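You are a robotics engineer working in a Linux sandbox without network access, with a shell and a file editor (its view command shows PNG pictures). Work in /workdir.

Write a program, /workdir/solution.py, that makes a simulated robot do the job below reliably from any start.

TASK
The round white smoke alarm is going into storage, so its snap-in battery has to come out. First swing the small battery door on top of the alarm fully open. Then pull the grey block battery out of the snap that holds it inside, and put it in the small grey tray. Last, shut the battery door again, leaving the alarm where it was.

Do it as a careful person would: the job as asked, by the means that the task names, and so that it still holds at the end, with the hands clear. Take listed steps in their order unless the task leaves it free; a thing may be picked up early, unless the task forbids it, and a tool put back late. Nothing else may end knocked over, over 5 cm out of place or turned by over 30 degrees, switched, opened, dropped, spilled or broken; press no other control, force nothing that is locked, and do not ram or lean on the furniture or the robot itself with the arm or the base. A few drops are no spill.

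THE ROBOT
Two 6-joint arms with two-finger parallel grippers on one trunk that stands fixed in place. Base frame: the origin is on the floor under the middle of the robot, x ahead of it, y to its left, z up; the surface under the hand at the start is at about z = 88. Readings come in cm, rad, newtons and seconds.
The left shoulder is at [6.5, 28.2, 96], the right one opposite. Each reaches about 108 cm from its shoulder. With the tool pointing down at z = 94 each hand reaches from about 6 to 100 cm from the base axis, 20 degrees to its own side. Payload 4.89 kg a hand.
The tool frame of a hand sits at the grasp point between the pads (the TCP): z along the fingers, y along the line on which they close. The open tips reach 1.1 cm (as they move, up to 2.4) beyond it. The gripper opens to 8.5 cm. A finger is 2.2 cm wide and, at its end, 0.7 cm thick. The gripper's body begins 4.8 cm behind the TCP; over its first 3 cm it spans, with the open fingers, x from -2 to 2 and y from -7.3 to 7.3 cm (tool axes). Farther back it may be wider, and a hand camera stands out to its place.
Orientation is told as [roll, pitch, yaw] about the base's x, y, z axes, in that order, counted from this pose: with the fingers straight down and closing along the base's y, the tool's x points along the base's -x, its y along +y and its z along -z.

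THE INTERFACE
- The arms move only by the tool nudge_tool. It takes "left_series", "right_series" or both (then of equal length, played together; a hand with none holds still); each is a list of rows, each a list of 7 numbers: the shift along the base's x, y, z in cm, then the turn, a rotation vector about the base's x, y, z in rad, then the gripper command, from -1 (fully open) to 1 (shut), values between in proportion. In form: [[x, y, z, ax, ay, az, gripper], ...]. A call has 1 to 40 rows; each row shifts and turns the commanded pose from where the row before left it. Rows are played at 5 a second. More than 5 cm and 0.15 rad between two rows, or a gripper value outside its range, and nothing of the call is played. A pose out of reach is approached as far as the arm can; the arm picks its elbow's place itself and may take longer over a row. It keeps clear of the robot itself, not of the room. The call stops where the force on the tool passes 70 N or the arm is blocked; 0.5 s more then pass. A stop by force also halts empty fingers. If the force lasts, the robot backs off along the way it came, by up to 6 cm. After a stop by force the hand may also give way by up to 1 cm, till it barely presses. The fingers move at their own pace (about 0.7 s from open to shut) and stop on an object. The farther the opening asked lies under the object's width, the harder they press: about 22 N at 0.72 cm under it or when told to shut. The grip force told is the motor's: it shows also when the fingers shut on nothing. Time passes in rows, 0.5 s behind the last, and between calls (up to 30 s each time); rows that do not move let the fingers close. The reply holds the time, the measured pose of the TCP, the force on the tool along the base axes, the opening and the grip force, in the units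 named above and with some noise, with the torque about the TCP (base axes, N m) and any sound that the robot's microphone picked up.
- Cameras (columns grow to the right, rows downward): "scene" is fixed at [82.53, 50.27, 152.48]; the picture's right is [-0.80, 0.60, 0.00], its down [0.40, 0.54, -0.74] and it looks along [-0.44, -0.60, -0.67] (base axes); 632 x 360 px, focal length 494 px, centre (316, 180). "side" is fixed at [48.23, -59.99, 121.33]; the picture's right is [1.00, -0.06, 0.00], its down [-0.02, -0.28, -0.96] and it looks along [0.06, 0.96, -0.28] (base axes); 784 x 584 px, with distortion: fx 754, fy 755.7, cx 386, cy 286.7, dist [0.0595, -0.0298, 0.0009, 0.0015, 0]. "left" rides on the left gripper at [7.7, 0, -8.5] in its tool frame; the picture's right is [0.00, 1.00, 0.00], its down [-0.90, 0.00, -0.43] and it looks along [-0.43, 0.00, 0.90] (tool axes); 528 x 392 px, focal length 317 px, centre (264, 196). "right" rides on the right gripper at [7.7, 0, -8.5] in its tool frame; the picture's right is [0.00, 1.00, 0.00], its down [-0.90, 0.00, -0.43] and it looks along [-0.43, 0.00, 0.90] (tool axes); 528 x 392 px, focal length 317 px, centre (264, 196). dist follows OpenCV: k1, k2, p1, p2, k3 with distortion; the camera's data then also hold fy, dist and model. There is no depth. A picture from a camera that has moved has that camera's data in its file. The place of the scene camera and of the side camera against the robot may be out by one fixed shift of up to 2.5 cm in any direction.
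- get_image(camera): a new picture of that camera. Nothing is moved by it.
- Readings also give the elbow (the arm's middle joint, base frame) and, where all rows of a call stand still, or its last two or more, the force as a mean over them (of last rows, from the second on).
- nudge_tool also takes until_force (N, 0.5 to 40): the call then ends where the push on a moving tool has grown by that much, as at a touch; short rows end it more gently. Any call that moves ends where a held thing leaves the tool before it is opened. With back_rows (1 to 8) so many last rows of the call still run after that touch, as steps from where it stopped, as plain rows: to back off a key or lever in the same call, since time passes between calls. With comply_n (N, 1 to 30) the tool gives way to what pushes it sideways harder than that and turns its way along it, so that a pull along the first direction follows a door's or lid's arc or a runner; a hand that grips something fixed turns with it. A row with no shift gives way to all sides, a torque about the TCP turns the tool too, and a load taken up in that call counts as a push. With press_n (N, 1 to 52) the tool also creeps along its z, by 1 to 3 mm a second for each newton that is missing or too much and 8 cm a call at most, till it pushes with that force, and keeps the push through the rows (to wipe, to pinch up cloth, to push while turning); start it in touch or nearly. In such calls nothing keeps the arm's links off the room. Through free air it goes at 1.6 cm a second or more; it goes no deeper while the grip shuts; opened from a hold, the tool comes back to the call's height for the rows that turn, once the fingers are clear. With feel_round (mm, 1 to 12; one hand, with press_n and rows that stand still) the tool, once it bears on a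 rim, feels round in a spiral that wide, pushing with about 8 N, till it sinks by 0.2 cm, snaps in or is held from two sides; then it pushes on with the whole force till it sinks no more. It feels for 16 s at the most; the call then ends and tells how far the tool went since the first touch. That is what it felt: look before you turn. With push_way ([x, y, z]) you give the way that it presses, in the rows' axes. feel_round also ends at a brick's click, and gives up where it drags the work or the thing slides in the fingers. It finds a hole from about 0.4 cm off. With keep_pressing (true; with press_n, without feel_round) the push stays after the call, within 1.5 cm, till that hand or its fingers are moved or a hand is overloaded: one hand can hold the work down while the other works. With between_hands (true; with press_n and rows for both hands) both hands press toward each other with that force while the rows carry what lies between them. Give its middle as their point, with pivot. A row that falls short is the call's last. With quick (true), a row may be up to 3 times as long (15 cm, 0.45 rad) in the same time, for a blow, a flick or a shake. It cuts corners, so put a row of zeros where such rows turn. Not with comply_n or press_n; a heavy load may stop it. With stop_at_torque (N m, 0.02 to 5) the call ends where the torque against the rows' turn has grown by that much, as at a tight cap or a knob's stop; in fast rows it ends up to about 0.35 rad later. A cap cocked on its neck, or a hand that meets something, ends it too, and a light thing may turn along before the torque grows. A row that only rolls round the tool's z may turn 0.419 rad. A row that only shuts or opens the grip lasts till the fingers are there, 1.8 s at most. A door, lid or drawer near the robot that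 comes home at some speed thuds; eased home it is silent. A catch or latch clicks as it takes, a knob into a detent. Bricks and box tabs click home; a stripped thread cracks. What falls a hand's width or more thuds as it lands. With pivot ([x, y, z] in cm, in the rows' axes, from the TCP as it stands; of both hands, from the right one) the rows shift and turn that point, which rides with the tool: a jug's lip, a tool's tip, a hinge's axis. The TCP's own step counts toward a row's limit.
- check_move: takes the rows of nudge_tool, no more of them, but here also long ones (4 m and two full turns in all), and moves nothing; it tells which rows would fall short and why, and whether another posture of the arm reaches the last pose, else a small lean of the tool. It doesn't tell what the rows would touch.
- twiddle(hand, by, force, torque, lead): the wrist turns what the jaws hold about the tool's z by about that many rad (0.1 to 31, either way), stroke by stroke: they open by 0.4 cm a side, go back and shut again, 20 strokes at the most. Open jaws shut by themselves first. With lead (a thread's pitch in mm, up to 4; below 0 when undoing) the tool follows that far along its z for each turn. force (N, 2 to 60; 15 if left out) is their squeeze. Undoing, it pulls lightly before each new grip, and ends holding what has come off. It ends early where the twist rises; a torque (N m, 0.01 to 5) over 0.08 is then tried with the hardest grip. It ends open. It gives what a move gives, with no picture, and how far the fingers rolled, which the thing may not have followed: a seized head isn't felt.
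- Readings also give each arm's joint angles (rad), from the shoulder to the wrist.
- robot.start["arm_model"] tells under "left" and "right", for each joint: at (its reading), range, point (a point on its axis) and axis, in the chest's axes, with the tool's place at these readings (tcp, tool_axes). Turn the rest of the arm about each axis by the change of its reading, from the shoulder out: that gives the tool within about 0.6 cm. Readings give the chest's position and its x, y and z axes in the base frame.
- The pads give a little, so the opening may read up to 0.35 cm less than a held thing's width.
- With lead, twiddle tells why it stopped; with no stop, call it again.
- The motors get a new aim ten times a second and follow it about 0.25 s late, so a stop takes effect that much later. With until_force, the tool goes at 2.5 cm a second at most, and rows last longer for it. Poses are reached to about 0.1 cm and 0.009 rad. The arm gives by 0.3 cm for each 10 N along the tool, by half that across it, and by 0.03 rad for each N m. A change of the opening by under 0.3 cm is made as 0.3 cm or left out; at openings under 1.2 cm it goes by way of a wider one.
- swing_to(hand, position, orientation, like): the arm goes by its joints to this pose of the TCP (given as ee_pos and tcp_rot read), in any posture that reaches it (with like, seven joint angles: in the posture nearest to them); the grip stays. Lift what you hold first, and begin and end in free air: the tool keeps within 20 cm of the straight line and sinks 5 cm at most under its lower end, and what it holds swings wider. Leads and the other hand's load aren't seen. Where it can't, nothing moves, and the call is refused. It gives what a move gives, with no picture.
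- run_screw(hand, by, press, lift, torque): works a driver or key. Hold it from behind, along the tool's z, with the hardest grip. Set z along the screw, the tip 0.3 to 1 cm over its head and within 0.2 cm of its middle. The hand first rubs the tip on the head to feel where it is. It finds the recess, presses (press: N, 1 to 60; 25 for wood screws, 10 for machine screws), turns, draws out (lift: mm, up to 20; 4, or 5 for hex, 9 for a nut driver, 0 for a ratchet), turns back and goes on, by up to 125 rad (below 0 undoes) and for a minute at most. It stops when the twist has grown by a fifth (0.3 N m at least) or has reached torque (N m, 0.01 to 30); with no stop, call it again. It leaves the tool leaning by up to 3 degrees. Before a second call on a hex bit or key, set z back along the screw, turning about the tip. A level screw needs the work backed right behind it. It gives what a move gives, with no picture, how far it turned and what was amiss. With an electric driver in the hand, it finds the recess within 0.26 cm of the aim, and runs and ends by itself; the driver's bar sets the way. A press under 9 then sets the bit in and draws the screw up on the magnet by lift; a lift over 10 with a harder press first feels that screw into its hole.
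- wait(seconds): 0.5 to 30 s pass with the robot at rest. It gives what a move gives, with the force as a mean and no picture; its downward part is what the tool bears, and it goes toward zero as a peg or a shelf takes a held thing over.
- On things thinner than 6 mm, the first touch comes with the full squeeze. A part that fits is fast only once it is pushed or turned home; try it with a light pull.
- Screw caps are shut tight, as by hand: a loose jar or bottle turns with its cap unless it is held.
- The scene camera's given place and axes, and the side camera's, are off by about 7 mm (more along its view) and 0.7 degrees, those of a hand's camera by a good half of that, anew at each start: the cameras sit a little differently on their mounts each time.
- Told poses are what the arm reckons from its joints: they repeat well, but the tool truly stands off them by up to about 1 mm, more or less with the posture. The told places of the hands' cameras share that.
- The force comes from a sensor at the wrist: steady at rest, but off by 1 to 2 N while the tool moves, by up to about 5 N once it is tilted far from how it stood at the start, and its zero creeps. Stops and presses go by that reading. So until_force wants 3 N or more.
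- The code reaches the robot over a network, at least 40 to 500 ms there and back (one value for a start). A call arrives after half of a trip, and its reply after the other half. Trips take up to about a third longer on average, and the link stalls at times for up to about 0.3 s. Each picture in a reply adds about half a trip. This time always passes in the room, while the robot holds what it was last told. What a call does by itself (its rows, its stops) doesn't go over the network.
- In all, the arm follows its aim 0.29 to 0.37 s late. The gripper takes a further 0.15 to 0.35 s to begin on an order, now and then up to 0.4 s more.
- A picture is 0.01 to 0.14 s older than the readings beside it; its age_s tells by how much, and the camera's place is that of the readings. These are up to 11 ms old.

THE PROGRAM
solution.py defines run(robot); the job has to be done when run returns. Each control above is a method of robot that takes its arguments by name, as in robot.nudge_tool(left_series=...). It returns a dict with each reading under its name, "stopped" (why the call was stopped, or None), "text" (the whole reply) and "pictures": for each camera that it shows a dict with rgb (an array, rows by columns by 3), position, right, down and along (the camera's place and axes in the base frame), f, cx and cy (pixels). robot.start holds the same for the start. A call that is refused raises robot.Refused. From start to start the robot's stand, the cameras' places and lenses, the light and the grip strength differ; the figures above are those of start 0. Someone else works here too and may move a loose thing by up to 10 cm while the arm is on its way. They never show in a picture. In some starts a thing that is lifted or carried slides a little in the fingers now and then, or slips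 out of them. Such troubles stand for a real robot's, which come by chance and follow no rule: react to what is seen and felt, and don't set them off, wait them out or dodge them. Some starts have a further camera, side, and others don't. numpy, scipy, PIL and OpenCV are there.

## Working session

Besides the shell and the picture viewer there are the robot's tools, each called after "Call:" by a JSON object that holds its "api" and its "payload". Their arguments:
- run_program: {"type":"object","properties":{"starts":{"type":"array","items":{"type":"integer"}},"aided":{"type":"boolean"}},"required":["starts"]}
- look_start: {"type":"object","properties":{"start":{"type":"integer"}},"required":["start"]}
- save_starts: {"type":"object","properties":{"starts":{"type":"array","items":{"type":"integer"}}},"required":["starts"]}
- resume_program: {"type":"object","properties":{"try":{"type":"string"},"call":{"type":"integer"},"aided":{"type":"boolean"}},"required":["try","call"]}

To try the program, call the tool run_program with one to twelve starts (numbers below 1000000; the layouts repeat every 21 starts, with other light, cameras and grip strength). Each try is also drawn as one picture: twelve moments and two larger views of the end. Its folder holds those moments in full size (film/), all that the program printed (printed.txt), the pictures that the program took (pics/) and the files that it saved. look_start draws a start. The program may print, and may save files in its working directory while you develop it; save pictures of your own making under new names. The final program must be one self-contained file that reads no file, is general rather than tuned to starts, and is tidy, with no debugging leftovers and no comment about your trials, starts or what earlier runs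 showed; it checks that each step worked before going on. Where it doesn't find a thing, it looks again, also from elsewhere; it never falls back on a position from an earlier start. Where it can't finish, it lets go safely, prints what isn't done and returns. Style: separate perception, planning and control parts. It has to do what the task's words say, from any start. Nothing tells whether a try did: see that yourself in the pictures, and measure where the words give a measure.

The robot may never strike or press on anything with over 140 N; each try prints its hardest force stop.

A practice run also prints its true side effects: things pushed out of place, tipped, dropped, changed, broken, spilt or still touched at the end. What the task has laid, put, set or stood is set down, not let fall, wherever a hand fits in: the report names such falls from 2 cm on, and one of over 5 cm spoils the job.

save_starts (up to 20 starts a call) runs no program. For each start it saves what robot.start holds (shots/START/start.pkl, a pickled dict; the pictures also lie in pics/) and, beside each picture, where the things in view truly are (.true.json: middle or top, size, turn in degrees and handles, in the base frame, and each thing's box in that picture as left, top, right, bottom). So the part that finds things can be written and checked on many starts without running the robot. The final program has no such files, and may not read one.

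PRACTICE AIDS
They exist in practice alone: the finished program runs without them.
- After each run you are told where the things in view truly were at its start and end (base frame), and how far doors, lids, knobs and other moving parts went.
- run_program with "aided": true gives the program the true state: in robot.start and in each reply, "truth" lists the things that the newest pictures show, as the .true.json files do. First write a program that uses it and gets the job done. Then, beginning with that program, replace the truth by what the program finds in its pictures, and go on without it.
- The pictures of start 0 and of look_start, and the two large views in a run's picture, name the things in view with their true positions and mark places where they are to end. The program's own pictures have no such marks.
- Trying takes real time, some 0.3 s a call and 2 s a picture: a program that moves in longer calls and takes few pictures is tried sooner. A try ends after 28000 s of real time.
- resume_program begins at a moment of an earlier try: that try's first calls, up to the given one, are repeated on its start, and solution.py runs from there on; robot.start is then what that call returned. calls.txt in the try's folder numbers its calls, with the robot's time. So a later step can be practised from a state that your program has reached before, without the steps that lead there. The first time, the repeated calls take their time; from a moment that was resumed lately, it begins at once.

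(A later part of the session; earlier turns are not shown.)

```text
truly, parts that move: smoke alarm battery door turns from 0 (shut) to 120 (open) degrees: -0 at the start, -0 to 120 on the way, -0 at the end; vise jaw slides from 0 (shut) to 66 (open) mm: 0 at the start, 0 to 0 on the way, 0 at the end; voltage tester power key slides from 0 (shut) to 4 (open) mm: -0 at the start, -0 to -0 on the way, -0 at the end; laser measure clear key slides from 0 (shut) to 4 (open) mm: -0 at the start, -0 to -0 on the way, -0 at the end; vise handle turns from 0 (shut) to 2970 (open) degrees: 0 at the start, 0 to 0 on the way, 0 at the end; laser measure measure key slides from 0 (shut) to 4 (open) mm: -0 at the start, -0 to -0 on the way, -0 at the end; driver clutch turns from 0 (shut) to 120 (open) degrees: 120 at the start, 120 to 120 on the way, 120 at the end; driver direction switch slides from 0 (shut) to 8 (open) mm: 0 at the start, 0 to 0 on the way, 0 at the end
Done: the battery is in the tray and the door is shut.

start 168008: the program ran to its end; ended at 251 s after 125 calls; force stops 0; side effects: none; picture: runs/028_start168008/film.png
truly, at the start (base frame, cm): smoke alarm battery door middle [69.9, 7.0, 92.8], turned to -0.0 degrees (shut 0.0, open 120.0); smoke alarm middle [68.0, 7.0, 90.5], turned 0.0 degrees; screw tray middle [62.0, -11.0, 89.5], turned 0.0 degrees; voltage tester power key middle [72.5, 25.7, 91.1], slid to -0.0 (shut 0.0, open 0.4); voltage tester middle [75.7, 26.3, 89.3], turned -80.0 degrees; vise jaw middle [49.5, 52.0, 97.0], slid to 0.0 (shut 0.0, open 6.6); laser measure clear key middle [73.3, 39.7, 91.3], slid to -0.0 (shut 0.0, open 0.4); smoke alarm test key middle [66.8, 3.6, 91.6], slid to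 -0.0 (shut 0.0, open 0.4); laser measure measure key middle [75.6, 39.2, 91.3], slid to -0.0 (shut 0.0, open 0.4); vise handle middle [38.5, 52.0, 97.9], turned to 0.0 degrees (shut 0.0, open 2970.0); laser measure middle [77.0, 39.0, 89.4], turned -100.0 degrees; cross head screwdriver middle [68.0, -38.0, 89.4], turned 3.0 degrees; cordless driver middle [81.9, -32.8, 101.7], turned 170.0 degrees
truly, at the end (base frame, cm): smoke alarm battery door middle [70.0, 6.9, 92.8], turned to -0.0 degrees (shut 0.0, open 120.0); smoke alarm middle [68.1, 6.9, 90.5], turned -1.0 degrees; old nine volt battery middle [61.9, -10.7, 89.2], turned 90.0 degrees; screw tray middle [62.0, -11.0, 89.5], turned 0.0 degrees; vise jaw middle [49.5, 52.0, 97.0], slid to 0.0 (shut 0.0, open 6.6); vise handle middle [38.5, 52.0, 97.9], turned to 0.0 degrees (shut 0.0, open 2970.0); voltage tester power key middle [72.5, 25.7, 91.1], slid to -0.0 (shut 0.0, open 0.4); laser measure clear key middle [73.3, 39.7, 91.3], slid to -0.0 (shut 0.0, open 0.4); cross head screwdriver middle [68.0, -38.0, 89.4], turned 3.0 degrees; cordless driver middle [81.9, -32.8, 101.7], turned 170.0 degrees; laser measure measure key middle [75.6, 39.2, 91.3], slid to -0.0 (shut 0.0, open 0.4); voltage tester middle [75.7, 26.3, 89.3], turned -80.0 degrees; laser measure middle [77.0, 39.0, 89.4], turned -100.0 degrees; smoke alarm test key middle [66.9, 3.5, 91.6], slid to -0.0 (shut 0.0, open 0.4)
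truly, parts that move: smoke alarm battery door turns from 0 (shut) to 120 (open) degrees: -0 at the start, -0 to 120 on the way, -0 at the end; voltage tester power key slides from 0 (shut) to 4 (open) mm: -0 at the start, -0 to -0 on the way, -0 at the end; vise jaw slides from 0 (shut) to 66 (open) mm: 0 at the start, 0 to 0 on the way, 0 at the end; laser measure clear key slides from 0 (shut) to 4 (open) mm: -0 at the start, -0 to -0 on the way, -0 at the end; smoke alarm test key slides from 0 (shut) to 4 (open) mm: -0 at the start, -0 to -0 on the way, -0 at the end; laser measure measure key slides from 0 (shut) to 4 (open) mm: -0 at the start, -0 to -0 on the way, -0 at the end; vise handle turns from 0 (shut) to 2970 (open) degrees: 0 at the start, 0 to 0 on the way, 0 at the end; stud finder power key slides from 0 (shut) to 4 (open) mm: -0 at the start, -0 to -0 on the way, -0 at the end
Done: the battery is in the tray and the door is shut.

start 279009: the program ran to its end; ended at 343 s after 139 calls; force stops 0; side effects: none; picture: runs/028_start279009/film.png
truly, at the start (base frame, cm): smoke alarm battery door middle [64.9, 7.0, 92.8], turned to -0.0 degrees (shut 0.0, open 120.0); smoke alarm middle [63.0, 7.0, 90.5], turned 0.0 degrees; screw tray middle [57.0, -11.0, 89.5], turned 0.0 degrees; voltage tester power key middle [67.5, 25.7, 91.1], slid to -0.0 (shut 0.0, open 0.4); vise jaw middle [44.5, 52.0, 97.0], slid to 0.0 (shut 0.0, open 6.6); voltage tester middle [70.7, 26.3, 89.3], turned -80.0 degrees; laser measure clear key middle [68.3, 39.7, 91.3], slid to -0.0 (shut 0.0, open 0.4); laser measure measure key middle [70.6, 39.2, 91.3], slid to -0.0 (shut 0.0, open 0.4); smoke alarm test key middle [61.8,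 3.6, 91.6], slid to -0.0 (shut 0.0, open 0.4); vise handle middle [33.5, 52.0, 97.9], turned to 0.0 degrees (shut 0.0, open 2970.0); driver clutch middle [76.5, -35.0, 111.9], turned to 120.0 degrees (shut 0.0, open 120.0); laser measure middle [72.0, 39.0, 89.4], turned -100.0 degrees; driver direction switch middle [76.8, -30.7, 104.9], slid to 0.0 (shut 0.0, open 0.8); cordless driver middle [76.9, -32.8, 101.7], turned 170.0 degrees; cross head screwdriver middle [63.0, -38.0, 89.4], turned 3.0 degrees; driver trigger middle [76.8, -33.2, 103.1], slid to -0.0 (shut 0.0, open 0.8)
truly, at the end (base frame, cm): smoke alarm battery door middle [65.0, 7.2, 92.8], turned to -0.0 degrees (shut 0.0, open 120.0); smoke alarm middle [63.1, 7.2, 90.5], turned -1.0 degrees; old nine volt battery middle [56.9, -10.5, 89.2], turned 91.0 degrees; screw tray middle [57.0, -11.0, 89.5], turned 0.0 degrees; vise jaw middle [44.5, 52.0, 97.0], slid to 0.0 (shut 0.0, open 6.6); driver clutch middle [76.5, -35.0, 111.9], turned to 120.0 degrees (shut 0.0, open 120.0); driver direction switch middle [76.8, -30.7, 104.9], slid to 0.0 (shut 0.0, open 0.8); vise handle middle [33.5, 52.0, 97.9], turned to 0.0 degrees (shut 0.0, open 2970.0); voltage tester power key middle [67.5, 25.7, 91.1], slid to -0.0 (shut 0.0, open 0.4); cordless driver middle [76.9, -32.8, 101.7], turned 170.0 degrees; laser measure clear key middle [68.3, 39.7, 91.3], slid to -0.0 (shut 0.0, open 0.4); driver trigger middle [76.8, -33.2, 103.1], slid to -0.0 (shut 0.0, open 0.8); cross head screwdriver middle [63.0, -38.0, 89.4], turned 3.0 degrees; laser measure measure key middle [70.6, 39.2, 91.3], slid to -0.0 (shut 0.0, open 0.4); driver chuck middle [75.0, -43.1, 107.9], turned to 0.0 degrees (shut 0.0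, open 360.0); voltage tester middle [70.7, 26.3, 89.3], turned -80.0 degrees
truly, parts that move: smoke alarm battery door turns from 0 (shut) to 120 (open) degrees: -0 at the start, -0 to 120 on the way, -0 at the end; voltage tester power key slides from 0 (shut) to 4 (open) mm: -0 at the start, -0 to -0 on the way, -0 at the end; vise jaw slides from 0 (shut) to 66 (open) mm: 0 at the start, 0 to 0 on the way, 0 at the end; laser measure clear key slides from 0 (shut) to 4 (open) mm: -0 at the start, -0 to -0 on the way, -0 at the end; laser measure measure key slides from 0 (shut) to 4 (open) mm: -0 at the start, -0 to -0 on the way, -0 at the end; smoke alarm test key slides from 0 (shut) to 4 (open) mm: -0 at the start, -0 to -0 on the way, -0 at the end; vise handle turns from 0 (shut) to 2970 (open) degrees: 0 at the start, 0 to 0 on the way, 0 at the end; driver clutch turns from 0 (shut) to 120 (open) degrees: 120 at the start, 120 to 120 on the way, 120 at the end
Done: the battery is in the tray and the door is shut.

start 380010: the program ran to its end; ended at 306 s after 153 calls; force stops 0; side effects: none; picture: runs/028_start380010/film.png
truly, at the start (base frame, cm): smoke alarm battery door middle [74.9, 7.0, 92.8], turned to -0.0 degrees (shut 0.0, open 120.0); smoke alarm middle [73.0, 7.0, 90.5], turned 0.0 degrees; screw tray middle [67.0, -11.0, 89.5], turned 0.0 degrees; smoke alarm test key middle [71.8, 3.6, 91.6], slid to -0.0 (shut 0.0, open 0.4); voltage tester power key middle [77.5, 25.7, 91.1], slid to -0.0 (shut 0.0, open 0.4); vise jaw middle [54.5, 52.0, 97.0], slid to 0.0 (shut 0.0, open 6.6); vise handle middle [43.5, 52.0, 97.9], turned to 0.0 degrees (shut 0.0, open 2970.0); voltage tester middle [80.7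, 26.3, 89.3], turned -80.0 degrees; laser measure clear key middle [78.3, 39.7, 91.3], slid to -0.0 (shut 0.0, open 0.4); laser measure measure key middle [80.6, 39.2, 91.3], slid to -0.0 (shut 0.0, open 0.4)
truly, at the end (base frame, cm): smoke alarm battery door middle [74.7, 7.1, 92.8], turned to -0.0 degrees (shut 0.0, open 120.0); smoke alarm middle [72.8, 7.1, 90.5], turned 0.0 degrees; old nine volt battery middle [67.0, -11.0, 89.2], turned 89.0 degrees; screw tray middle [67.0, -11.0, 89.5], turned 0.0 degrees; vise handle middle [43.5, 52.0, 97.9], turned to 0.0 degrees (shut 0.0, open 2970.0); vise jaw middle [54.5, 52.0, 97.0], slid to 0.0 (shut 0.0, open 6.6); voltage tester power key middle [77.5, 25.7, 91.1], slid to -0.0 (shut 0.0, open 0.4); cross head screwdriver middle [73.0, -38.0, 89.4], turned 3.0 degrees; laser measure clear key middle [78.3, 39.7, 91.3], slid to -0.0 (shut 0.0, open 0.4); driver clutch middle [86.5, -35.0, 111.9], turned to 120.0 degrees (shut 0.0, open 120.0); laser measure measure key middle [80.6, 39.2, 91.3], slid to -0.0 (shut 0.0, open 0.4); voltage tester middle [80.7, 26.3, 89.3], turned -80.0 degrees; cordless driver middle [86.9, -32.8, 101.7], turned 170.0 degrees; driver chuck middle [85.0, -43.1, 107.9], turned to 0.0 degrees (shut 0.0, open 360.0); laser measure middle [82.0, 39.0, 89.4], turned -100.0 degrees; smoke alarm test key middle [71.6, 3.7, 91.6], slid to -0.0 (shut 0.0, open 0.4)
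truly, parts that move: smoke alarm battery door turns from 0 (shut) to 120 (open) degrees: -0 at the start, -0 to 120 on the way, -0 at the end; smoke alarm test key slides from 0 (shut) to 4 (open) mm: -0 at the start, -0 to -0 on the way, -0 at the end; voltage tester power key slides from 0 (shut) to 4 (open) mm: -0 at the start, -0 to -0 on the way, -0 at the end; vise jaw slides from 0 (shut) to 66 (open) mm: 0 at the start, 0 to 0 on the way, 0 at the end; vise handle turns from 0 (shut) to 2970 (open) degrees: 0 at the start, 0 to 0 on the way, 0 at the end; laser measure clear key slides from 0 (shut) to 4 (open) mm: -0 at the start, -0 to -0 on the way, -0 at the end; laser measure measure key slides from 0 (shut) to 4 (open) mm: -0 at the start, -0 to -0 on the way, -0 at the end; driver clutch turns from 0 (shut) to 120 (open) degrees: 120 at the start, 120 to 120 on the way, 120 at the end
Setback: the right hand was stopped: stopped in row 8 (right hand): the held thing left the tool; the commanded pose is now the measured one.
Done: the battery is in the tray and the door is shut.

start 491011: the program ran to its end; ended at 258 s after 125 calls; force stops 0; side effects: none; picture: runs/028_start491011/film.png
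truly, at the start (base frame, cm): smoke alarm battery door middle [74.9, 7.0, 92.8], turned to -0.0 degrees (shut 0.0, open 120.0); smoke alarm middle [73.0, 7.0, 90.5], turned 0.0 degrees; screw tray middle [67.0, -11.0, 89.5], turned 0.0 degrees; vise jaw middle [54.5, 52.0, 97.0], slid to 0.0 (shut 0.0, open 6.6); laser measure clear key middle [78.3, 39.7, 91.3], slid to -0.0 (shut 0.0, open 0.4); voltage tester power key middle [77.5, 25.7, 91.1], slid to -0.0 (shut 0.0, open 0.4); laser measure measure key middle [80.6, 39.2, 91.3], slid to -0.0 (shut 0.0, open 0.4); vise handle middle [43.5, 52.0, 97.9], turned to 0.0 degrees (shut 0.0, open 2970.0); voltage tester middle [80.7, 26.3, 89.3], turned -80.0 degrees; laser measure middle [82.0, 39.0, 89.4], turned -100.0 degrees; plinth block middle [80.0, 58.0, 92.0], turned 85.0 degrees; smoke alarm test key middle [71.8, 3.6, 91.6], slid to -0.0 (shut 0.0, open 0.4); new nine volt battery middle [95.0, 32.0, 88.8], turned 20.0 degrees
truly, at the end (base frame, cm): smoke alarm battery door middle [75.0, 7.0, 92.8], turned to -0.0 degrees (shut 0.0, open 120.0); smoke alarm middle [73.1, 7.0, 90.5], turned 0.0 degrees; old nine volt battery middle [66.9, -10.7, 89.2], turned 91.0 degrees; screw tray middle [67.0, -11.0, 89.5], turned 0.0 degrees; vise handle middle [43.5, 52.0, 97.9], turned to 0.0 degrees (shut 0.0, open 2970.0); vise jaw middle [54.5, 52.0, 97.0], slid to 0.0 (shut 0.0, open 6.6); voltage tester power key middle [77.5, 25.7, 91.1], slid to -0.0 (shut 0.0, open 0.4); cross head screwdriver middle [73.0, -38.0, 89.4], turned 3.0 degrees; laser measure clear key middle [78.3, 39.7, 91.3], slid to -0.0 (shut 0.0, open 0.4); laser measure measure key middle [80.6, 39.2, 91.3], slid to -0.0 (shut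 0.0, open 0.4); voltage tester middle [80.7, 26.3, 89.3], turned -80.0 degrees; cordless driver middle [86.9, -32.8, 101.7], turned 170.0 degrees; laser measure middle [82.0, 39.0, 89.4], turned -100.0 degrees
truly, parts that move: smoke alarm battery door turns from 0 (shut) to 120 (open) degrees: -0 at the start, -0 to 120 on the way, -0 at the end; vise jaw slides from 0 (shut) to 66 (open) mm: 0 at the start, 0 to 0 on the way, 0 at the end; laser measure clear key slides from 0 (shut) to 4 (open) mm: -0 at the start, -0 to -0 on the way, -0 at the end; voltage tester power key slides from 0 (shut) to 4 (open) mm: -0 at the start, -0 to -0 on the way, -0 at the end; laser measure measure key slides from 0 (shut) to 4 (open) mm: -0 at the start, -0 to -0 on the way, -0 at the end; vise handle turns from 0 (shut) to 2970 (open) degrees: 0 at the start, 0 to 0 on the way, 0 at the end; smoke alarm test key slides from 0 (shut) to 4 (open) mm: -0 at the start, -0 to -0 on the way, -0 at the end; stud finder power key slides from 0 (shut) to 4 (open) mm: -0 at the start, -0 to -0 on the way, -0 at the end
Done: the battery is in the tray and the door is shut.

start 602012: the program ran to its end; ended at 269 s after 124 calls; force stops 0; side effects: none; picture: runs/028_start602012/film.png
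truly, at the start (base frame, cm): smoke alarm battery door middle [69.9, 7.0, 92.8], turned to -0.0 degrees (shut 0.0, open 120.0); smoke alarm middle [68.0, 7.0, 90.5], turned 0.0 degrees; screw tray middle [62.0, -11.0, 89.5], turned 0.0 degrees; driver clutch middle [81.5, -35.0, 111.9], turned to 120.0 degrees (shut 0.0, open 120.0); driver direction switch middle [81.8, -30.7, 104.9], slid to 0.0 (shut 0.0, open 0.8); voltage tester power key middle [72.5, 25.7, 91.1], slid to -0.0 (shut 0.0, open 0.4); cordless driver middle [81.9, -32.8, 101.7], turned 170.0 degrees; cross head screwdriver middle [68.0, -38.0, 89.4], turned 3.0 degrees; driver trigger middle [81.8, -33.2, 103.1], slid to -0.0 (shut 0.0, open 0.8); voltage tester middle [75.7, 26.3, 89.3], turned -80.0 degrees; smoke alarm test key middle [66.8, 3.6, 91.6], slid to -0.0 (shut 0.0, open 0.4); laser measure clear key middle [73.3, 39.7, 91.3], slid to -0.0 (shut 0.0, open 0.4); laser measure measure key middle [75.6, 39.2, 91.3], slid to -0.0 (shut 0.0, open 0.4); vise jaw middle [49.5, 52.0, 97.0], slid to 0.0 (shut 0.0, open 6.6); laser measure middle [77.0, 39.0, 89.4], turned -100.0 degrees; battery pack middle [82.0, -32.0, 90.3], turned 170.0 degrees
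truly, at the end (base frame, cm): smoke alarm battery door middle [70.0, 6.9, 92.8], turned to -0.0 degrees (shut 0.0, open 120.0); smoke alarm middle [68.1, 6.9, 90.5], turned 0.0 degrees; old nine volt battery middle [62.0, -10.6, 89.2], turned 90.0 degrees; screw tray middle [62.0, -11.0, 89.5], turned 0.0 degrees; vise jaw middle [49.5, 52.0, 97.0], slid to 0.0 (shut 0.0, open 6.6); vise handle middle [38.5, 52.0, 97.9], turned to 0.0 degrees (shut 0.0, open 2970.0); driver clutch middle [81.5, -35.0, 111.9], turned to 120.0 degrees (shut 0.0, open 120.0); voltage tester power key middle [72.5, 25.7, 91.1], slid to -0.0 (shut 0.0, open 0.4); laser measure clear key middle [73.3, 39.7, 91.3], slid to -0.0 (shut 0.0, open 0.4); driver direction switch middle [81.8, -30.7, 104.9], slid to 0.0 (shut 0.0, open 0.8); cross head screwdriver middle [68.0, -38.0, 89.4], turned 3.0 degrees; cordless driver middle [81.9, -32.8, 101.7], turned 170.0 degrees; laser measure measure key middle [75.6, 39.2, 91.3], slid to -0.0 (shut 0.0, open 0.4); driver trigger middle [81.8, -33.2, 103.1], slid to -0.0 (shut 0.0, open 0.8); voltage tester middle [75.7, 26.3, 89.3], turned -80.0 degrees; laser measure middle [77.0, 39.0, 89.4], turned -100.0 degrees
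truly, parts that move: smoke alarm battery door turns from 0 (shut) to 120 (open) degrees: -0 at the start, -0 to 120 on the way, -0 at the end; driver clutch turns from 0 (shut) to 120 (open) degrees: 120 at the start, 120 to 120 on the way, 120 at the end; driver direction switch slides from 0 (shut) to 8 (open) mm: 0 at the start, 0 to 0 on the way, 0 at the end; voltage tester power key slides from 0 (shut) to 4 (open) mm: -0 at the start, -0 to -0 on the way, -0 at the end; driver trigger slides from 0 (shut) to 8 (open) mm: -0 at the start, -0 to -0 on the way, -0 at the end; smoke alarm test key slides from 0 (shut) to 4 (open) mm: -0 at the start, -0 to -0 on the way, -0 at the end; laser measure clear key slides from 0 (shut) to 4 (open) mm: -0 at the start, -0 to -0 on the way, -0 at the end; laser measure measure key slides from 0 (shut) to 4 (open) mm: -0 at the start, -0 to -0 on the way, -0 at the end
Done: the battery is in the tray and the door is shut.
```

View /workdir/runs/028_start380010/film.png

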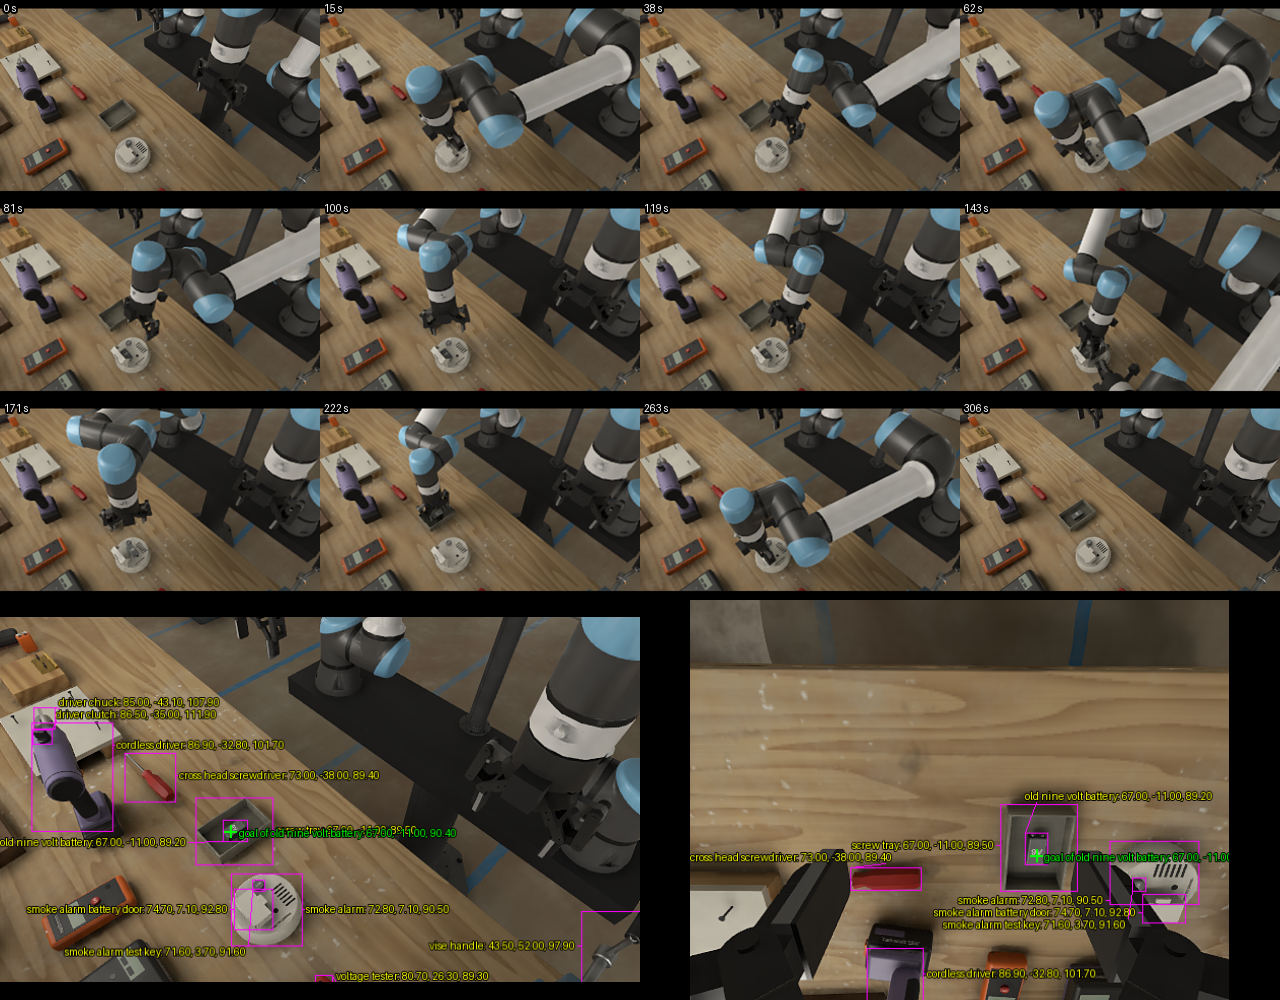

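```bash
cd /workdir && md5sum solution.py && ls runs/028_start380010 runs/028_start380010/pics | head -80 && cat runs/028_start380010/printed.txt && cut -c1-150 runs/028_start380010/calls.txt | sed -n 55,135p
```

```text
ef856e7605d13687fcaccce04a84b8ac  solution.py
runs/028_start380010:
calls.txt
film
film.png
pics
printed.txt
solution.py

runs/028_start380010/pics:
000_left.json
000_left.png
000_right.json
000_right.png
000_scene.json
000_scene.png
000_side.json
000_side.png
004_scene.json
004_scene.png
008_left.json
008_left.png
011_left.json
011_left.png
013_left.json
013_left.png
016_left.json
016_left.png
018_left.json
018_left.png
021_left.json
021_left.png
023_left.json
023_left.png
026_left.json
026_left.png
053_left.json
053_left.png
056_left.json
056_left.png
063_right.json
063_right.png
065_right.json
065_right.png
068_right.json
068_right.png
070_right.json
070_right.png
074_scene.json
074_scene.png
076_right.json
076_right.png
078_right.json
078_right.png
081_right.json
081_right.png
105_right.json
105_right.png
107_right.json
107_right.png
110_right.json
110_right.png
112_right.json
112_right.png
114_right.json
114_right.png
117_right.json
117_right.png
119_right.json
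119_right.png
121_right.json
121_right.png
133_right.json
133_right.png
141_right.json
141_right.png
147_left.json
147_left.png
149_left.json
149_left.png
151_left.json
Setback: the right hand was stopped: stopped in row 8 (right hand): the held thing left the tool; the commanded pose is now the measured one.
Done: the battery is in the tray and the door is shut.
55 104.4 s get_image
56 107.2 s nudge_tool
57 110.9 s nudge_tool
58 111.1 s get_image
59 113.8 s nudge_tool
60 114.0 s get_image
61 116.0 s nudge_tool
62 116.1 s get_image
63 118.8 s nudge_tool
64 118.9 s get_image
65 121.3 s nudge_tool
66 124.6 s nudge_tool
67 126.1 s nudge_tool
68 128.4 s nudge_tool
69 131.7 s nudge_tool
70 134.6 s nudge_tool
71 138.1 s nudge_tool
72 139.9 s nudge_tool
73 142.8 s nudge_tool
74 145.9 s nudge_tool
75 147.8 s nudge_tool
76 151.1 s nudge_tool
77 153.1 s nudge_tool
78 154.4 s nudge_tool
79 155.5 s nudge_tool
80 157.7 s nudge_tool
81 161.6 s nudge_tool
82 164.5 s nudge_tool
83 164.6 s get_image
84 167.8 s nudge_tool
85 167.9 s get_image
86 171.4 s nudge_tool
87 171.5 s get_image
88 175.9 s nudge_tool
89 176.0 s get_image
90 178.8 s nudge_tool
91 178.9 s get_image
92 185.6 s nudge_tool
93 185.7 s get_image
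94 190.1 s nudge_tool
95 190.2 s get_image
96 193.0 s nudge_tool
97 193.1 s get_image
98 195.1 s check_move
99 195.2 s check_move
100 196.5 s nudge_tool
101 198.0 s nudge_tool
102 201.3 s nudge_tool
103 202.8 s nudge_tool
104 204.9 s nudge_tool
105 206.8 s nudge_tool
106 210.3 s nudge_tool
107 210.5 s get_image
108 212.5 s nudge_tool
109 214.6 s nudge_tool
110 220.8 s nudge_tool
111 222.3 s nudge_tool
112 224.4 s nudge_tool
113 227.9 s nudge_tool
114 228.1 s get_image
115 231.7 s nudge_tool
116 232.9 s nudge_tool
117 234.3 s nudge_tool
118 237.8 s nudge_tool
119 237.9 s get_image
120 241.9 s nudge_tool
121 242.0 s get_image
122 244.7 s nudge_tool
123 244.9 s get_image
124 245.9 s check_move
125 247.8 s nudge_tool
126 251.6 s nudge_tool
127 252.9 s nudge_tool
128 254.4 s nudge_tool
129 256.3 s nudge_tool
130 259.0 s nudge_tool
131 260.5 s nudge_tool
132 262.6 s nudge_tool
133 264.1 s nudge_tool
134 265.6 s nudge_tool
135 268.3 s nudge_tool
```

```bash
cd /workdir && for s in 46006 279009 35005; do echo "== $s"; cat runs/028_start$s/printed.txt; awk '{print}' runs/028_start$s/calls.txt | cut -c1-70 | grep -v check_move | head -130 | awk '{printf "%s | ", $0} END{print ""}' | cut -c1-6000; done
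```

```text
== 46006
Done: the battery is in the tray and the door is shut.
1 2.0 s nudge_tool | 2 4.0 s nudge_tool | 3 5.6 s nudge_tool | 4 5.9 s get_image | 5 11.3 s nudge_tool | 6 13.3 s nudge_tool | 7 13.6 s get_image | 8 17.2 s nudge_tool | 9 17.5 s get_image | 10 21.1 s nudge_tool | 11 21.4 s get_image | 12 26.4 s nudge_tool | 13 26.7 s get_image | 14 30.7 s nudge_tool | 15 31.0 s get_image | 16 35.3 s nudge_tool | 17 35.6 s get_image | 18 40.0 s nudge_tool | 19 40.4 s get_image | 20 43.4 s nudge_tool | 21 43.7 s get_image | 23 46.8 s nudge_tool | 24 50.6 s nudge_tool | 25 52.1 s nudge_tool | 26 53.9 s nudge_tool | 27 55.6 s nudge_tool | 28 58.6 s nudge_tool | 29 60.4 s nudge_tool | 30 62.9 s nudge_tool | 31 64.7 s nudge_tool | 32 66.5 s nudge_tool | 33 69.4 s nudge_tool | 34 71.2 s nudge_tool | 35 73.7 s nudge_tool | 36 75.5 s nudge_tool | 37 77.7 s nudge_tool | 38 80.6 s nudge_tool | 39 82.6 s nudge_tool | 40 84.8 s nudge_tool | 41 88.2 s nudge_tool | 42 88.5 s get_image | 43 92.8 s nudge_tool | 44 93.2 s get_image | 45 96.1 s nudge_tool | 46 96.4 s get_image | 48 99.7 s nudge_tool | 49 103.4 s nudge_tool | 50 105.0 s nudge_tool | 51 106.9 s nudge_tool | 52 108.7 s nudge_tool | 53 111.6 s nudge_tool | 54 113.4 s nudge_tool | 55 115.8 s nudge_tool | 56 119.1 s nudge_tool | 57 119.5 s get_image | 58 123.8 s nudge_tool | 59 124.1 s get_image | 60 129.2 s nudge_tool | 61 130.8 s nudge_tool | 62 132.3 s nudge_tool | 63 136.5 s nudge_tool | 64 136.8 s get_image | 65 140.4 s nudge_tool | 66 140.7 s get_image | 67 145.7 s nudge_tool | 68 145.9 s get_image | 69 149.9 s nudge_tool | 70 150.2 s get_image | 71 153.4 s nudge_tool | 72 157.4 s nudge_tool | 73 157.7 s get_image | 74 160.8 s nudge_tool | 75 161.1 s get_image | 76 163.5 s nudge_tool | 77 163.9 s get_image | 78 166.8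 s nudge_tool | 79 167.2 s get_image | 80 169.8 s nudge_tool | 81 173.2 s nudge_tool | 82 174.9 s nudge_tool | 83 177.3 s nudge_tool | 84 180.7 s nudge_tool | 85 183.9 s nudge_tool | 86 188.1 s nudge_tool | 87 190.1 s nudge_tool | 88 193.0 s nudge_tool | 89 196.4 s nudge_tool | 90 198.5 s nudge_tool | 91 201.9 s nudge_tool | 92 204.4 s nudge_tool | 93 208.4 s nudge_tool | 94 208.7 s get_image | 95 211.7 s nudge_tool | 96 214.1 s nudge_tool | 97 220.4 s nudge_tool | 98 222.1 s nudge_tool | 99 224.5 s nudge_tool | 100 228.5 s nudge_tool | 101 228.8 s get_image | 102 232.5 s nudge_tool | 103 234.1 s nudge_tool | 104 235.7 s nudge_tool | 105 239.2 s nudge_tool | 106 239.5 s get_image | 107 244.0 s nudge_tool | 108 244.3 s get_image | 109 247.3 s nudge_tool | 110 247.6 s get_image | 112 251.1 s nudge_tool | 113 254.9 s nudge_tool | 114 256.4 s nudge_tool | 115 258.2 s nudge_tool | 116 260.0 s nudge_tool | 117 262.9 s nudge_tool | 118 264.7 s nudge_tool | 119 267.1 s nudge_tool | 120 268.8 s nudge_tool | 121 270.6 s nudge_tool | 122 273.6 s nudge_tool | 123 275.6 s nudge_tool | 124 277.9 s nudge_tool | 125 279.7 s nudge_tool | 126 281.4 s nudge_tool | 127 284.4 s nudge_tool | 128 286.1 s nudge_tool | 129 288.9 s nudge_tool | 130 290.6 s nudge_tool | 131 290.9 s get_image | 132 294.0 s nudge_tool | 133 296.6 s nudge_tool | 
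== 279009
Done: the battery is in the tray and the door is shut.
1 2.0 s nudge_tool | 2 4.1 s nudge_tool | 3 5.9 s nudge_tool | 4 6.5 s get_image | 5 12.3 s nudge_tool | 6 12.9 s get_image | 7 16.9 s nudge_tool | 8 17.4 s get_image | 9 21.2 s nudge_tool | 10 21.9 s get_image | 11 26.9 s nudge_tool | 12 27.5 s get_image | 13 31.6 s nudge_tool | 14 32.2 s get_image | 15 36.8 s nudge_tool | 16 37.4 s get_image | 17 42.0 s nudge_tool | 18 42.5 s get_image | 19 45.8 s nudge_tool | 20 46.3 s get_image | 22 49.9 s nudge_tool | 23 53.9 s nudge_tool | 24 55.6 s nudge_tool | 25 57.6 s nudge_tool | 26 59.6 s nudge_tool | 27 62.7 s nudge_tool | 28 64.7 s nudge_tool | 29 67.6 s nudge_tool | 30 69.6 s nudge_tool | 31 71.7 s nudge_tool | 32 74.8 s nudge_tool | 33 76.8 s nudge_tool | 34 79.5 s nudge_tool | 35 81.5 s nudge_tool | 36 83.4 s nudge_tool | 37 86.6 s nudge_tool | 38 88.8 s nudge_tool | 39 91.1 s nudge_tool | 40 94.7 s nudge_tool | 41 95.2 s get_image | 42 99.8 s nudge_tool | 43 100.3 s get_image | 44 103.5 s nudge_tool | 45 104.0 s get_image | 47 107.7 s nudge_tool | 48 111.7 s nudge_tool | 49 113.4 s nudge_tool | 50 115.4 s nudge_tool | 51 117.4 s nudge_tool | 52 120.6 s nudge_tool | 53 122.6 s nudge_tool | 54 125.1 s nudge_tool | 55 128.8 s nudge_tool | 56 129.3 s get_image | 57 134.0 s nudge_tool | 58 134.6 s get_image | 59 139.5 s nudge_tool | 60 141.3 s nudge_tool | 61 143.0 s nudge_tool | 62 147.2 s nudge_tool | 63 147.8 s get_image | 64 151.7 s nudge_tool | 65 152.3 s get_image | 66 157.6 s nudge_tool | 67 158.2 s get_image | 68 162.4 s nudge_tool | 69 163.1 s get_image | 70 166.5 s nudge_tool | 71 170.4 s nudge_tool | 72 170.9 s get_image | 73 173.9 s nudge_tool | 74 174.5 s get_image | 75 177.4 s nudge_tool | 76 177.9 s get_image | 77 181.2 s nudge_tool | 78 181.7 s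 get_image | 79 184.9 s nudge_tool | 80 188.4 s nudge_tool | 81 190.4 s nudge_tool | 82 192.4 s nudge_tool | 83 195.8 s nudge_tool | 84 199.1 s nudge_tool | 85 203.3 s nudge_tool | 86 205.5 s nudge_tool | 87 208.7 s nudge_tool | 88 212.3 s nudge_tool | 89 214.8 s nudge_tool | 90 218.0 s nudge_tool | 91 220.8 s nudge_tool | 92 225.1 s nudge_tool | 93 225.6 s get_image | 94 228.9 s nudge_tool | 95 231.5 s nudge_tool | 96 237.5 s nudge_tool | 97 239.2 s nudge_tool | 98 241.9 s nudge_tool | 99 246.0 s nudge_tool | 100 246.5 s get_image | 101 250.4 s nudge_tool | 102 252.3 s nudge_tool | 103 254.0 s nudge_tool | 104 257.6 s nudge_tool | 105 258.0 s get_image | 106 262.6 s nudge_tool | 107 263.1 s get_image | 108 266.3 s nudge_tool | 109 266.9 s get_image | 111 270.9 s nudge_tool | 112 275.2 s nudge_tool | 113 277.0 s nudge_tool | 114 278.9 s nudge_tool | 115 280.9 s nudge_tool | 116 284.0 s nudge_tool | 117 286.0 s nudge_tool | 118 288.7 s nudge_tool | 119 290.6 s nudge_tool | 120 292.6 s nudge_tool | 121 295.7 s nudge_tool | 122 297.9 s nudge_tool | 123 300.4 s nudge_tool | 124 302.6 s nudge_tool | 125 304.6 s nudge_tool | 126 307.7 s nudge_tool | 127 309.6 s nudge_tool | 128 312.6 s nudge_tool | 129 314.6 s nudge_tool | 130 315.2 s get_image | 131 318.6 s nudge_tool | 132 321.6 s nudge_tool | 133 325.7 s nudge_tool | 
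== 35005
Done: the battery is in the tray and the door is shut.
1 1.8 s nudge_tool | 2 3.5 s nudge_tool | 3 4.8 s nudge_tool | 4 5.0 s get_image | 5 10.2 s nudge_tool | 6 12.0 s nudge_tool | 7 12.1 s get_image | 8 15.3 s nudge_tool | 9 15.4 s get_image | 10 18.6 s nudge_tool | 11 18.7 s get_image | 12 23.3 s nudge_tool | 13 23.4 s get_image | 14 26.9 s nudge_tool | 15 27.0 s get_image | 16 31.0 s nudge_tool | 17 31.1 s get_image | 18 35.1 s nudge_tool | 19 35.2 s get_image | 20 37.9 s nudge_tool | 21 38.0 s get_image | 23 40.6 s nudge_tool | 24 44.3 s nudge_tool | 25 45.7 s nudge_tool | 26 47.2 s nudge_tool | 27 49.4 s nudge_tool | 28 52.2 s nudge_tool | 29 53.7 s nudge_tool | 30 56.1 s nudge_tool | 31 57.6 s nudge_tool | 32 59.8 s nudge_tool | 33 62.6 s nudge_tool | 34 64.1 s nudge_tool | 35 66.5 s nudge_tool | 36 68.2 s nudge_tool | 37 70.4 s nudge_tool | 38 73.1 s nudge_tool | 39 74.9 s nudge_tool | 40 76.8 s nudge_tool | 41 80.0 s nudge_tool | 42 80.1 s get_image | 43 84.1 s nudge_tool | 44 84.2 s get_image | 45 88.9 s nudge_tool | 46 90.2 s nudge_tool | 47 91.6 s nudge_tool | 48 95.5 s nudge_tool | 49 95.6 s get_image | 50 98.9 s nudge_tool | 51 99.0 s get_image | 52 103.7 s nudge_tool | 53 103.8 s get_image | 54 107.4 s nudge_tool | 55 107.5 s get_image | 56 110.3 s nudge_tool | 57 114.1 s nudge_tool | 58 114.2 s get_image | 59 116.8 s nudge_tool | 60 116.9 s get_image | 61 119.0 s nudge_tool | 62 119.1 s get_image | 63 121.8 s nudge_tool | 64 121.8 s get_image | 65 124.3 s nudge_tool | 66 127.6 s nudge_tool | 67 129.2 s nudge_tool | 68 131.4 s nudge_tool | 69 134.5 s nudge_tool | 70 137.5 s nudge_tool | 71 141.6 s nudge_tool | 72 143.3 s nudge_tool | 73 146.1 s nudge_tool | 74 149.2 s nudge_tool | 75 151.2 s nudge_tool | 76 154.1 s nudge_tool | 77 156.5 s nudge_tool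 | 78 160.2 s nudge_tool | 79 160.3 s get_image | 80 163.0 s nudge_tool | 81 165.1 s nudge_tool | 82 171.1 s nudge_tool | 83 172.6 s nudge_tool | 84 174.8 s nudge_tool | 85 178.5 s nudge_tool | 86 178.6 s get_image | 87 182.0 s nudge_tool | 88 183.4 s nudge_tool | 89 184.7 s nudge_tool | 90 188.1 s nudge_tool | 91 188.2 s get_image | 92 192.2 s nudge_tool | 93 192.3 s get_image | 94 195.0 s nudge_tool | 95 195.1 s get_image | 97 198.0 s nudge_tool | 98 201.6 s nudge_tool | 99 203.0 s nudge_tool | 100 204.6 s nudge_tool | 101 206.7 s nudge_tool | 102 209.5 s nudge_tool | 103 211.4 s nudge_tool | 104 213.6 s nudge_tool | 105 215.1 s nudge_tool | 106 217.3 s nudge_tool | 107 220.1 s nudge_tool | 108 221.6 s nudge_tool | 109 223.8 s nudge_tool | 110 225.3 s nudge_tool | 111 227.5 s nudge_tool | 112 230.3 s nudge_tool | 113 232.2 s nudge_tool | 114 234.8 s nudge_tool | 115 236.3 s nudge_tool | 116 236.4 s get_image | 117 239.2 s nudge_tool | 118 241.6 s nudge_tool | 119 245.0 s nudge_tool | 120 247.2 s nudge_tool | 121 250.3 s nudge_tool | 122 250.4 s get_image | 123 254.3 s nudge_tool | 124 254.4 s get_image | 125 258.9 s nudge_tool | 
```

```bash
cd /workdir && ls runs/028_start46006/pics | grep png | tr '\n' ' '; echo; ls runs/028_start279009/pics | grep png | tr '\n' ' '; echo
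python - <<'E'
from PIL import Image, ImageDraw
import glob
def sheet(files,out,cols=4):
    ims=[Image.open(f).convert('RGB') for f in files]
    w,h=ims[0].size
    S=Image.new('RGB',(w*cols,h*((len(ims)+cols-1)//cols)))
    for i,(f,im) in enumerate(zip(files,ims)):
        ImageDraw.Draw(im).text((4,4),f.split('/')[1][4:]+' '+f.split('/')[-1],fill=(255,255,0))
        S.paste(im,((i%cols)*w,(i//cols)*h))
    S.save(out)
p='runs/028_start380010/pics/'
sheet([p+f'{n:03d}_right.png' for n in (105,107,110,112,119,121)],'dev/sheet_slip.png',3)
fs=[]
for s in (46006,279009):
    l=sorted(glob.glob(f'runs/028_start{s}/pics/*_left.png'))
    l=[f for f in l if 40<int(f.split('/')[-1][:3])<85]
    print(l)
    fs+= [l[0],l[1],l[3]]
sheet(fs,'dev/sheet_door.png',3)
E
```

```text
000_left.png 000_right.png 000_scene.png 000_side.png 005_scene.png 009_left.png 012_left.png 014_left.png 017_left.png 019_left.png 022_left.png 024_left.png 027_left.png 055_left.png 058_left.png 060_left.png 075_left.png 077_left.png 084_right.png 086_right.png 089_right.png 091_right.png 095_scene.png 097_right.png 099_right.png 102_right.png 120_right.png 129_right.png 135_left.png 137_left.png 139_left.png 163_left.png 170_left.png 172_left.png 
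000_left.png 000_right.png 000_scene.png 000_side.png 005_scene.png 008_left.png 010_left.png 013_left.png 016_left.png 018_left.png 021_left.png 024_left.png 027_left.png 057_left.png 060_left.png 062_left.png 077_left.png 079_left.png 086_right.png 088_right.png 091_right.png 093_right.png 097_scene.png 099_right.png 101_right.png 104_right.png 122_right.png 131_right.png 137_left.png 139_left.png 141_left.png 165_left.png 172_left.png 174_left.png 
['runs/028_start46006/pics/055_left.png', 'runs/028_start46006/pics/058_left.png', 'runs/028_start46006/pics/060_left.png', 'runs/028_start46006/pics/075_left.png', 'runs/028_start46006/pics/077_left.png']
['runs/028_start279009/pics/057_left.png', 'runs/028_start279009/pics/060_left.png', 'runs/028_start279009/pics/062_left.png', 'runs/028_start279009/pics/077_left.png', 'runs/028_start279009/pics/079_left.png']
```

View /workdir/dev/sheet_slip.png

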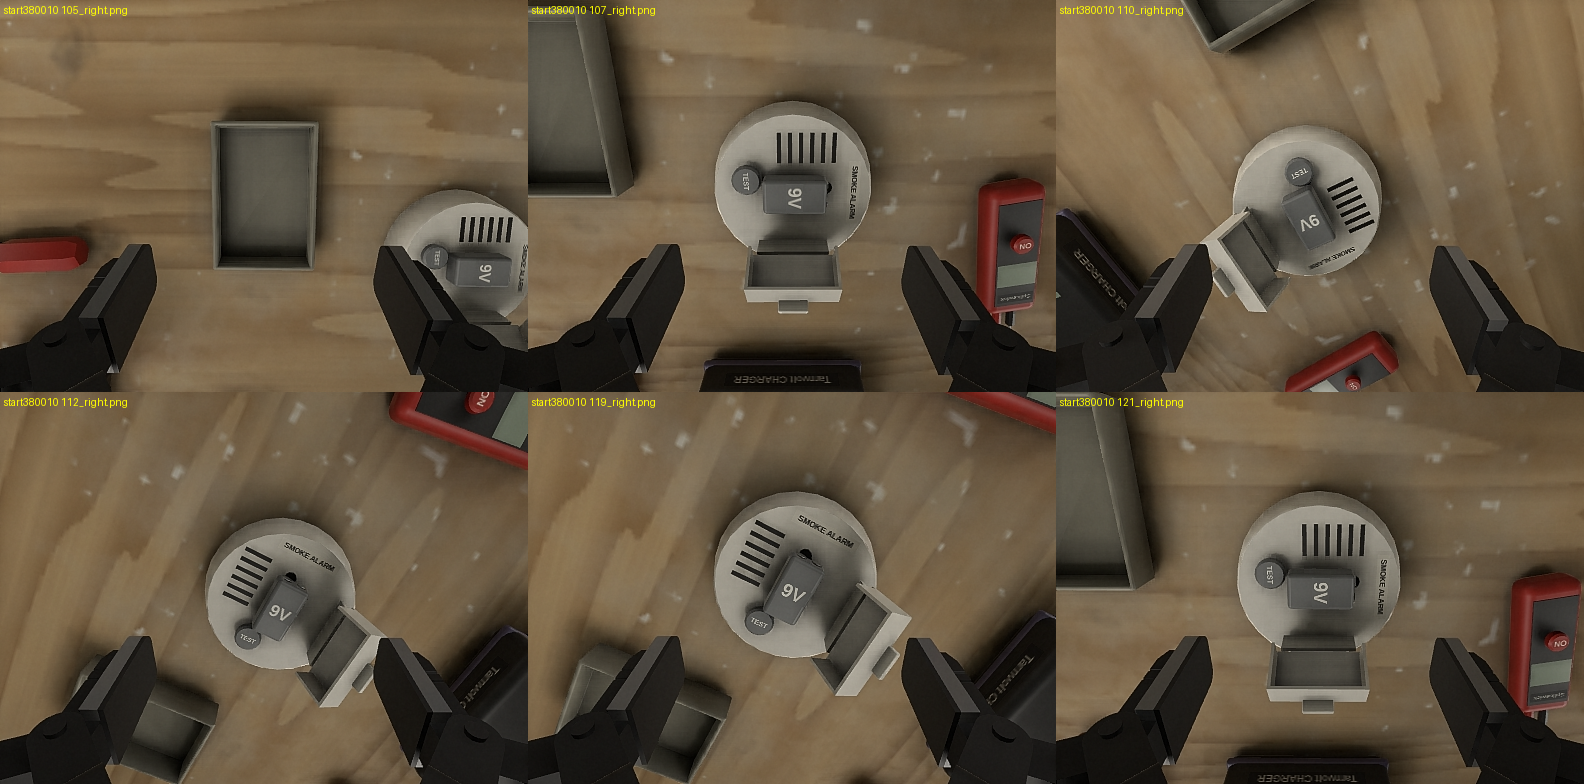

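View /workdir/dev/sheet_door.png

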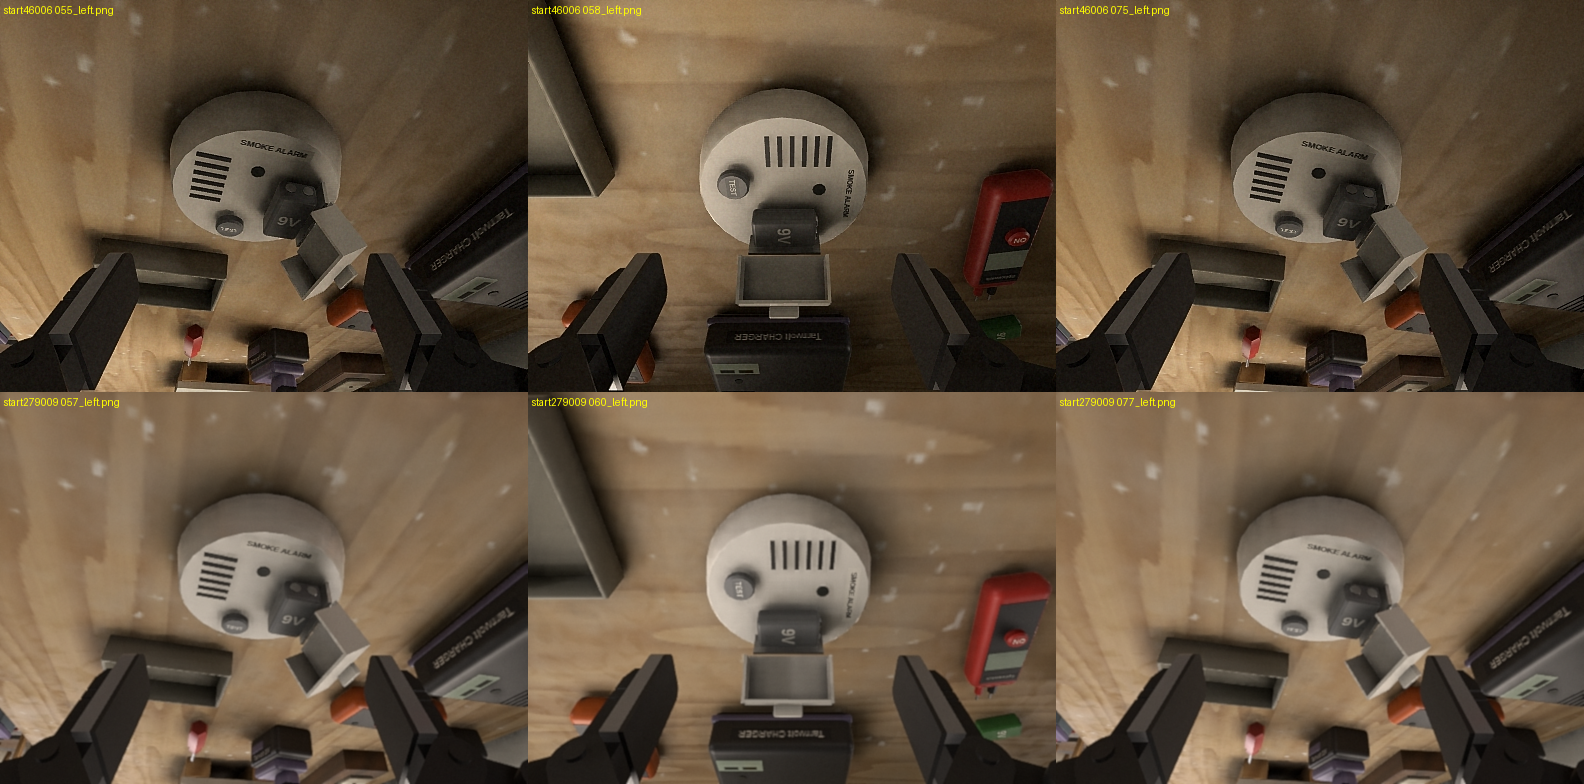

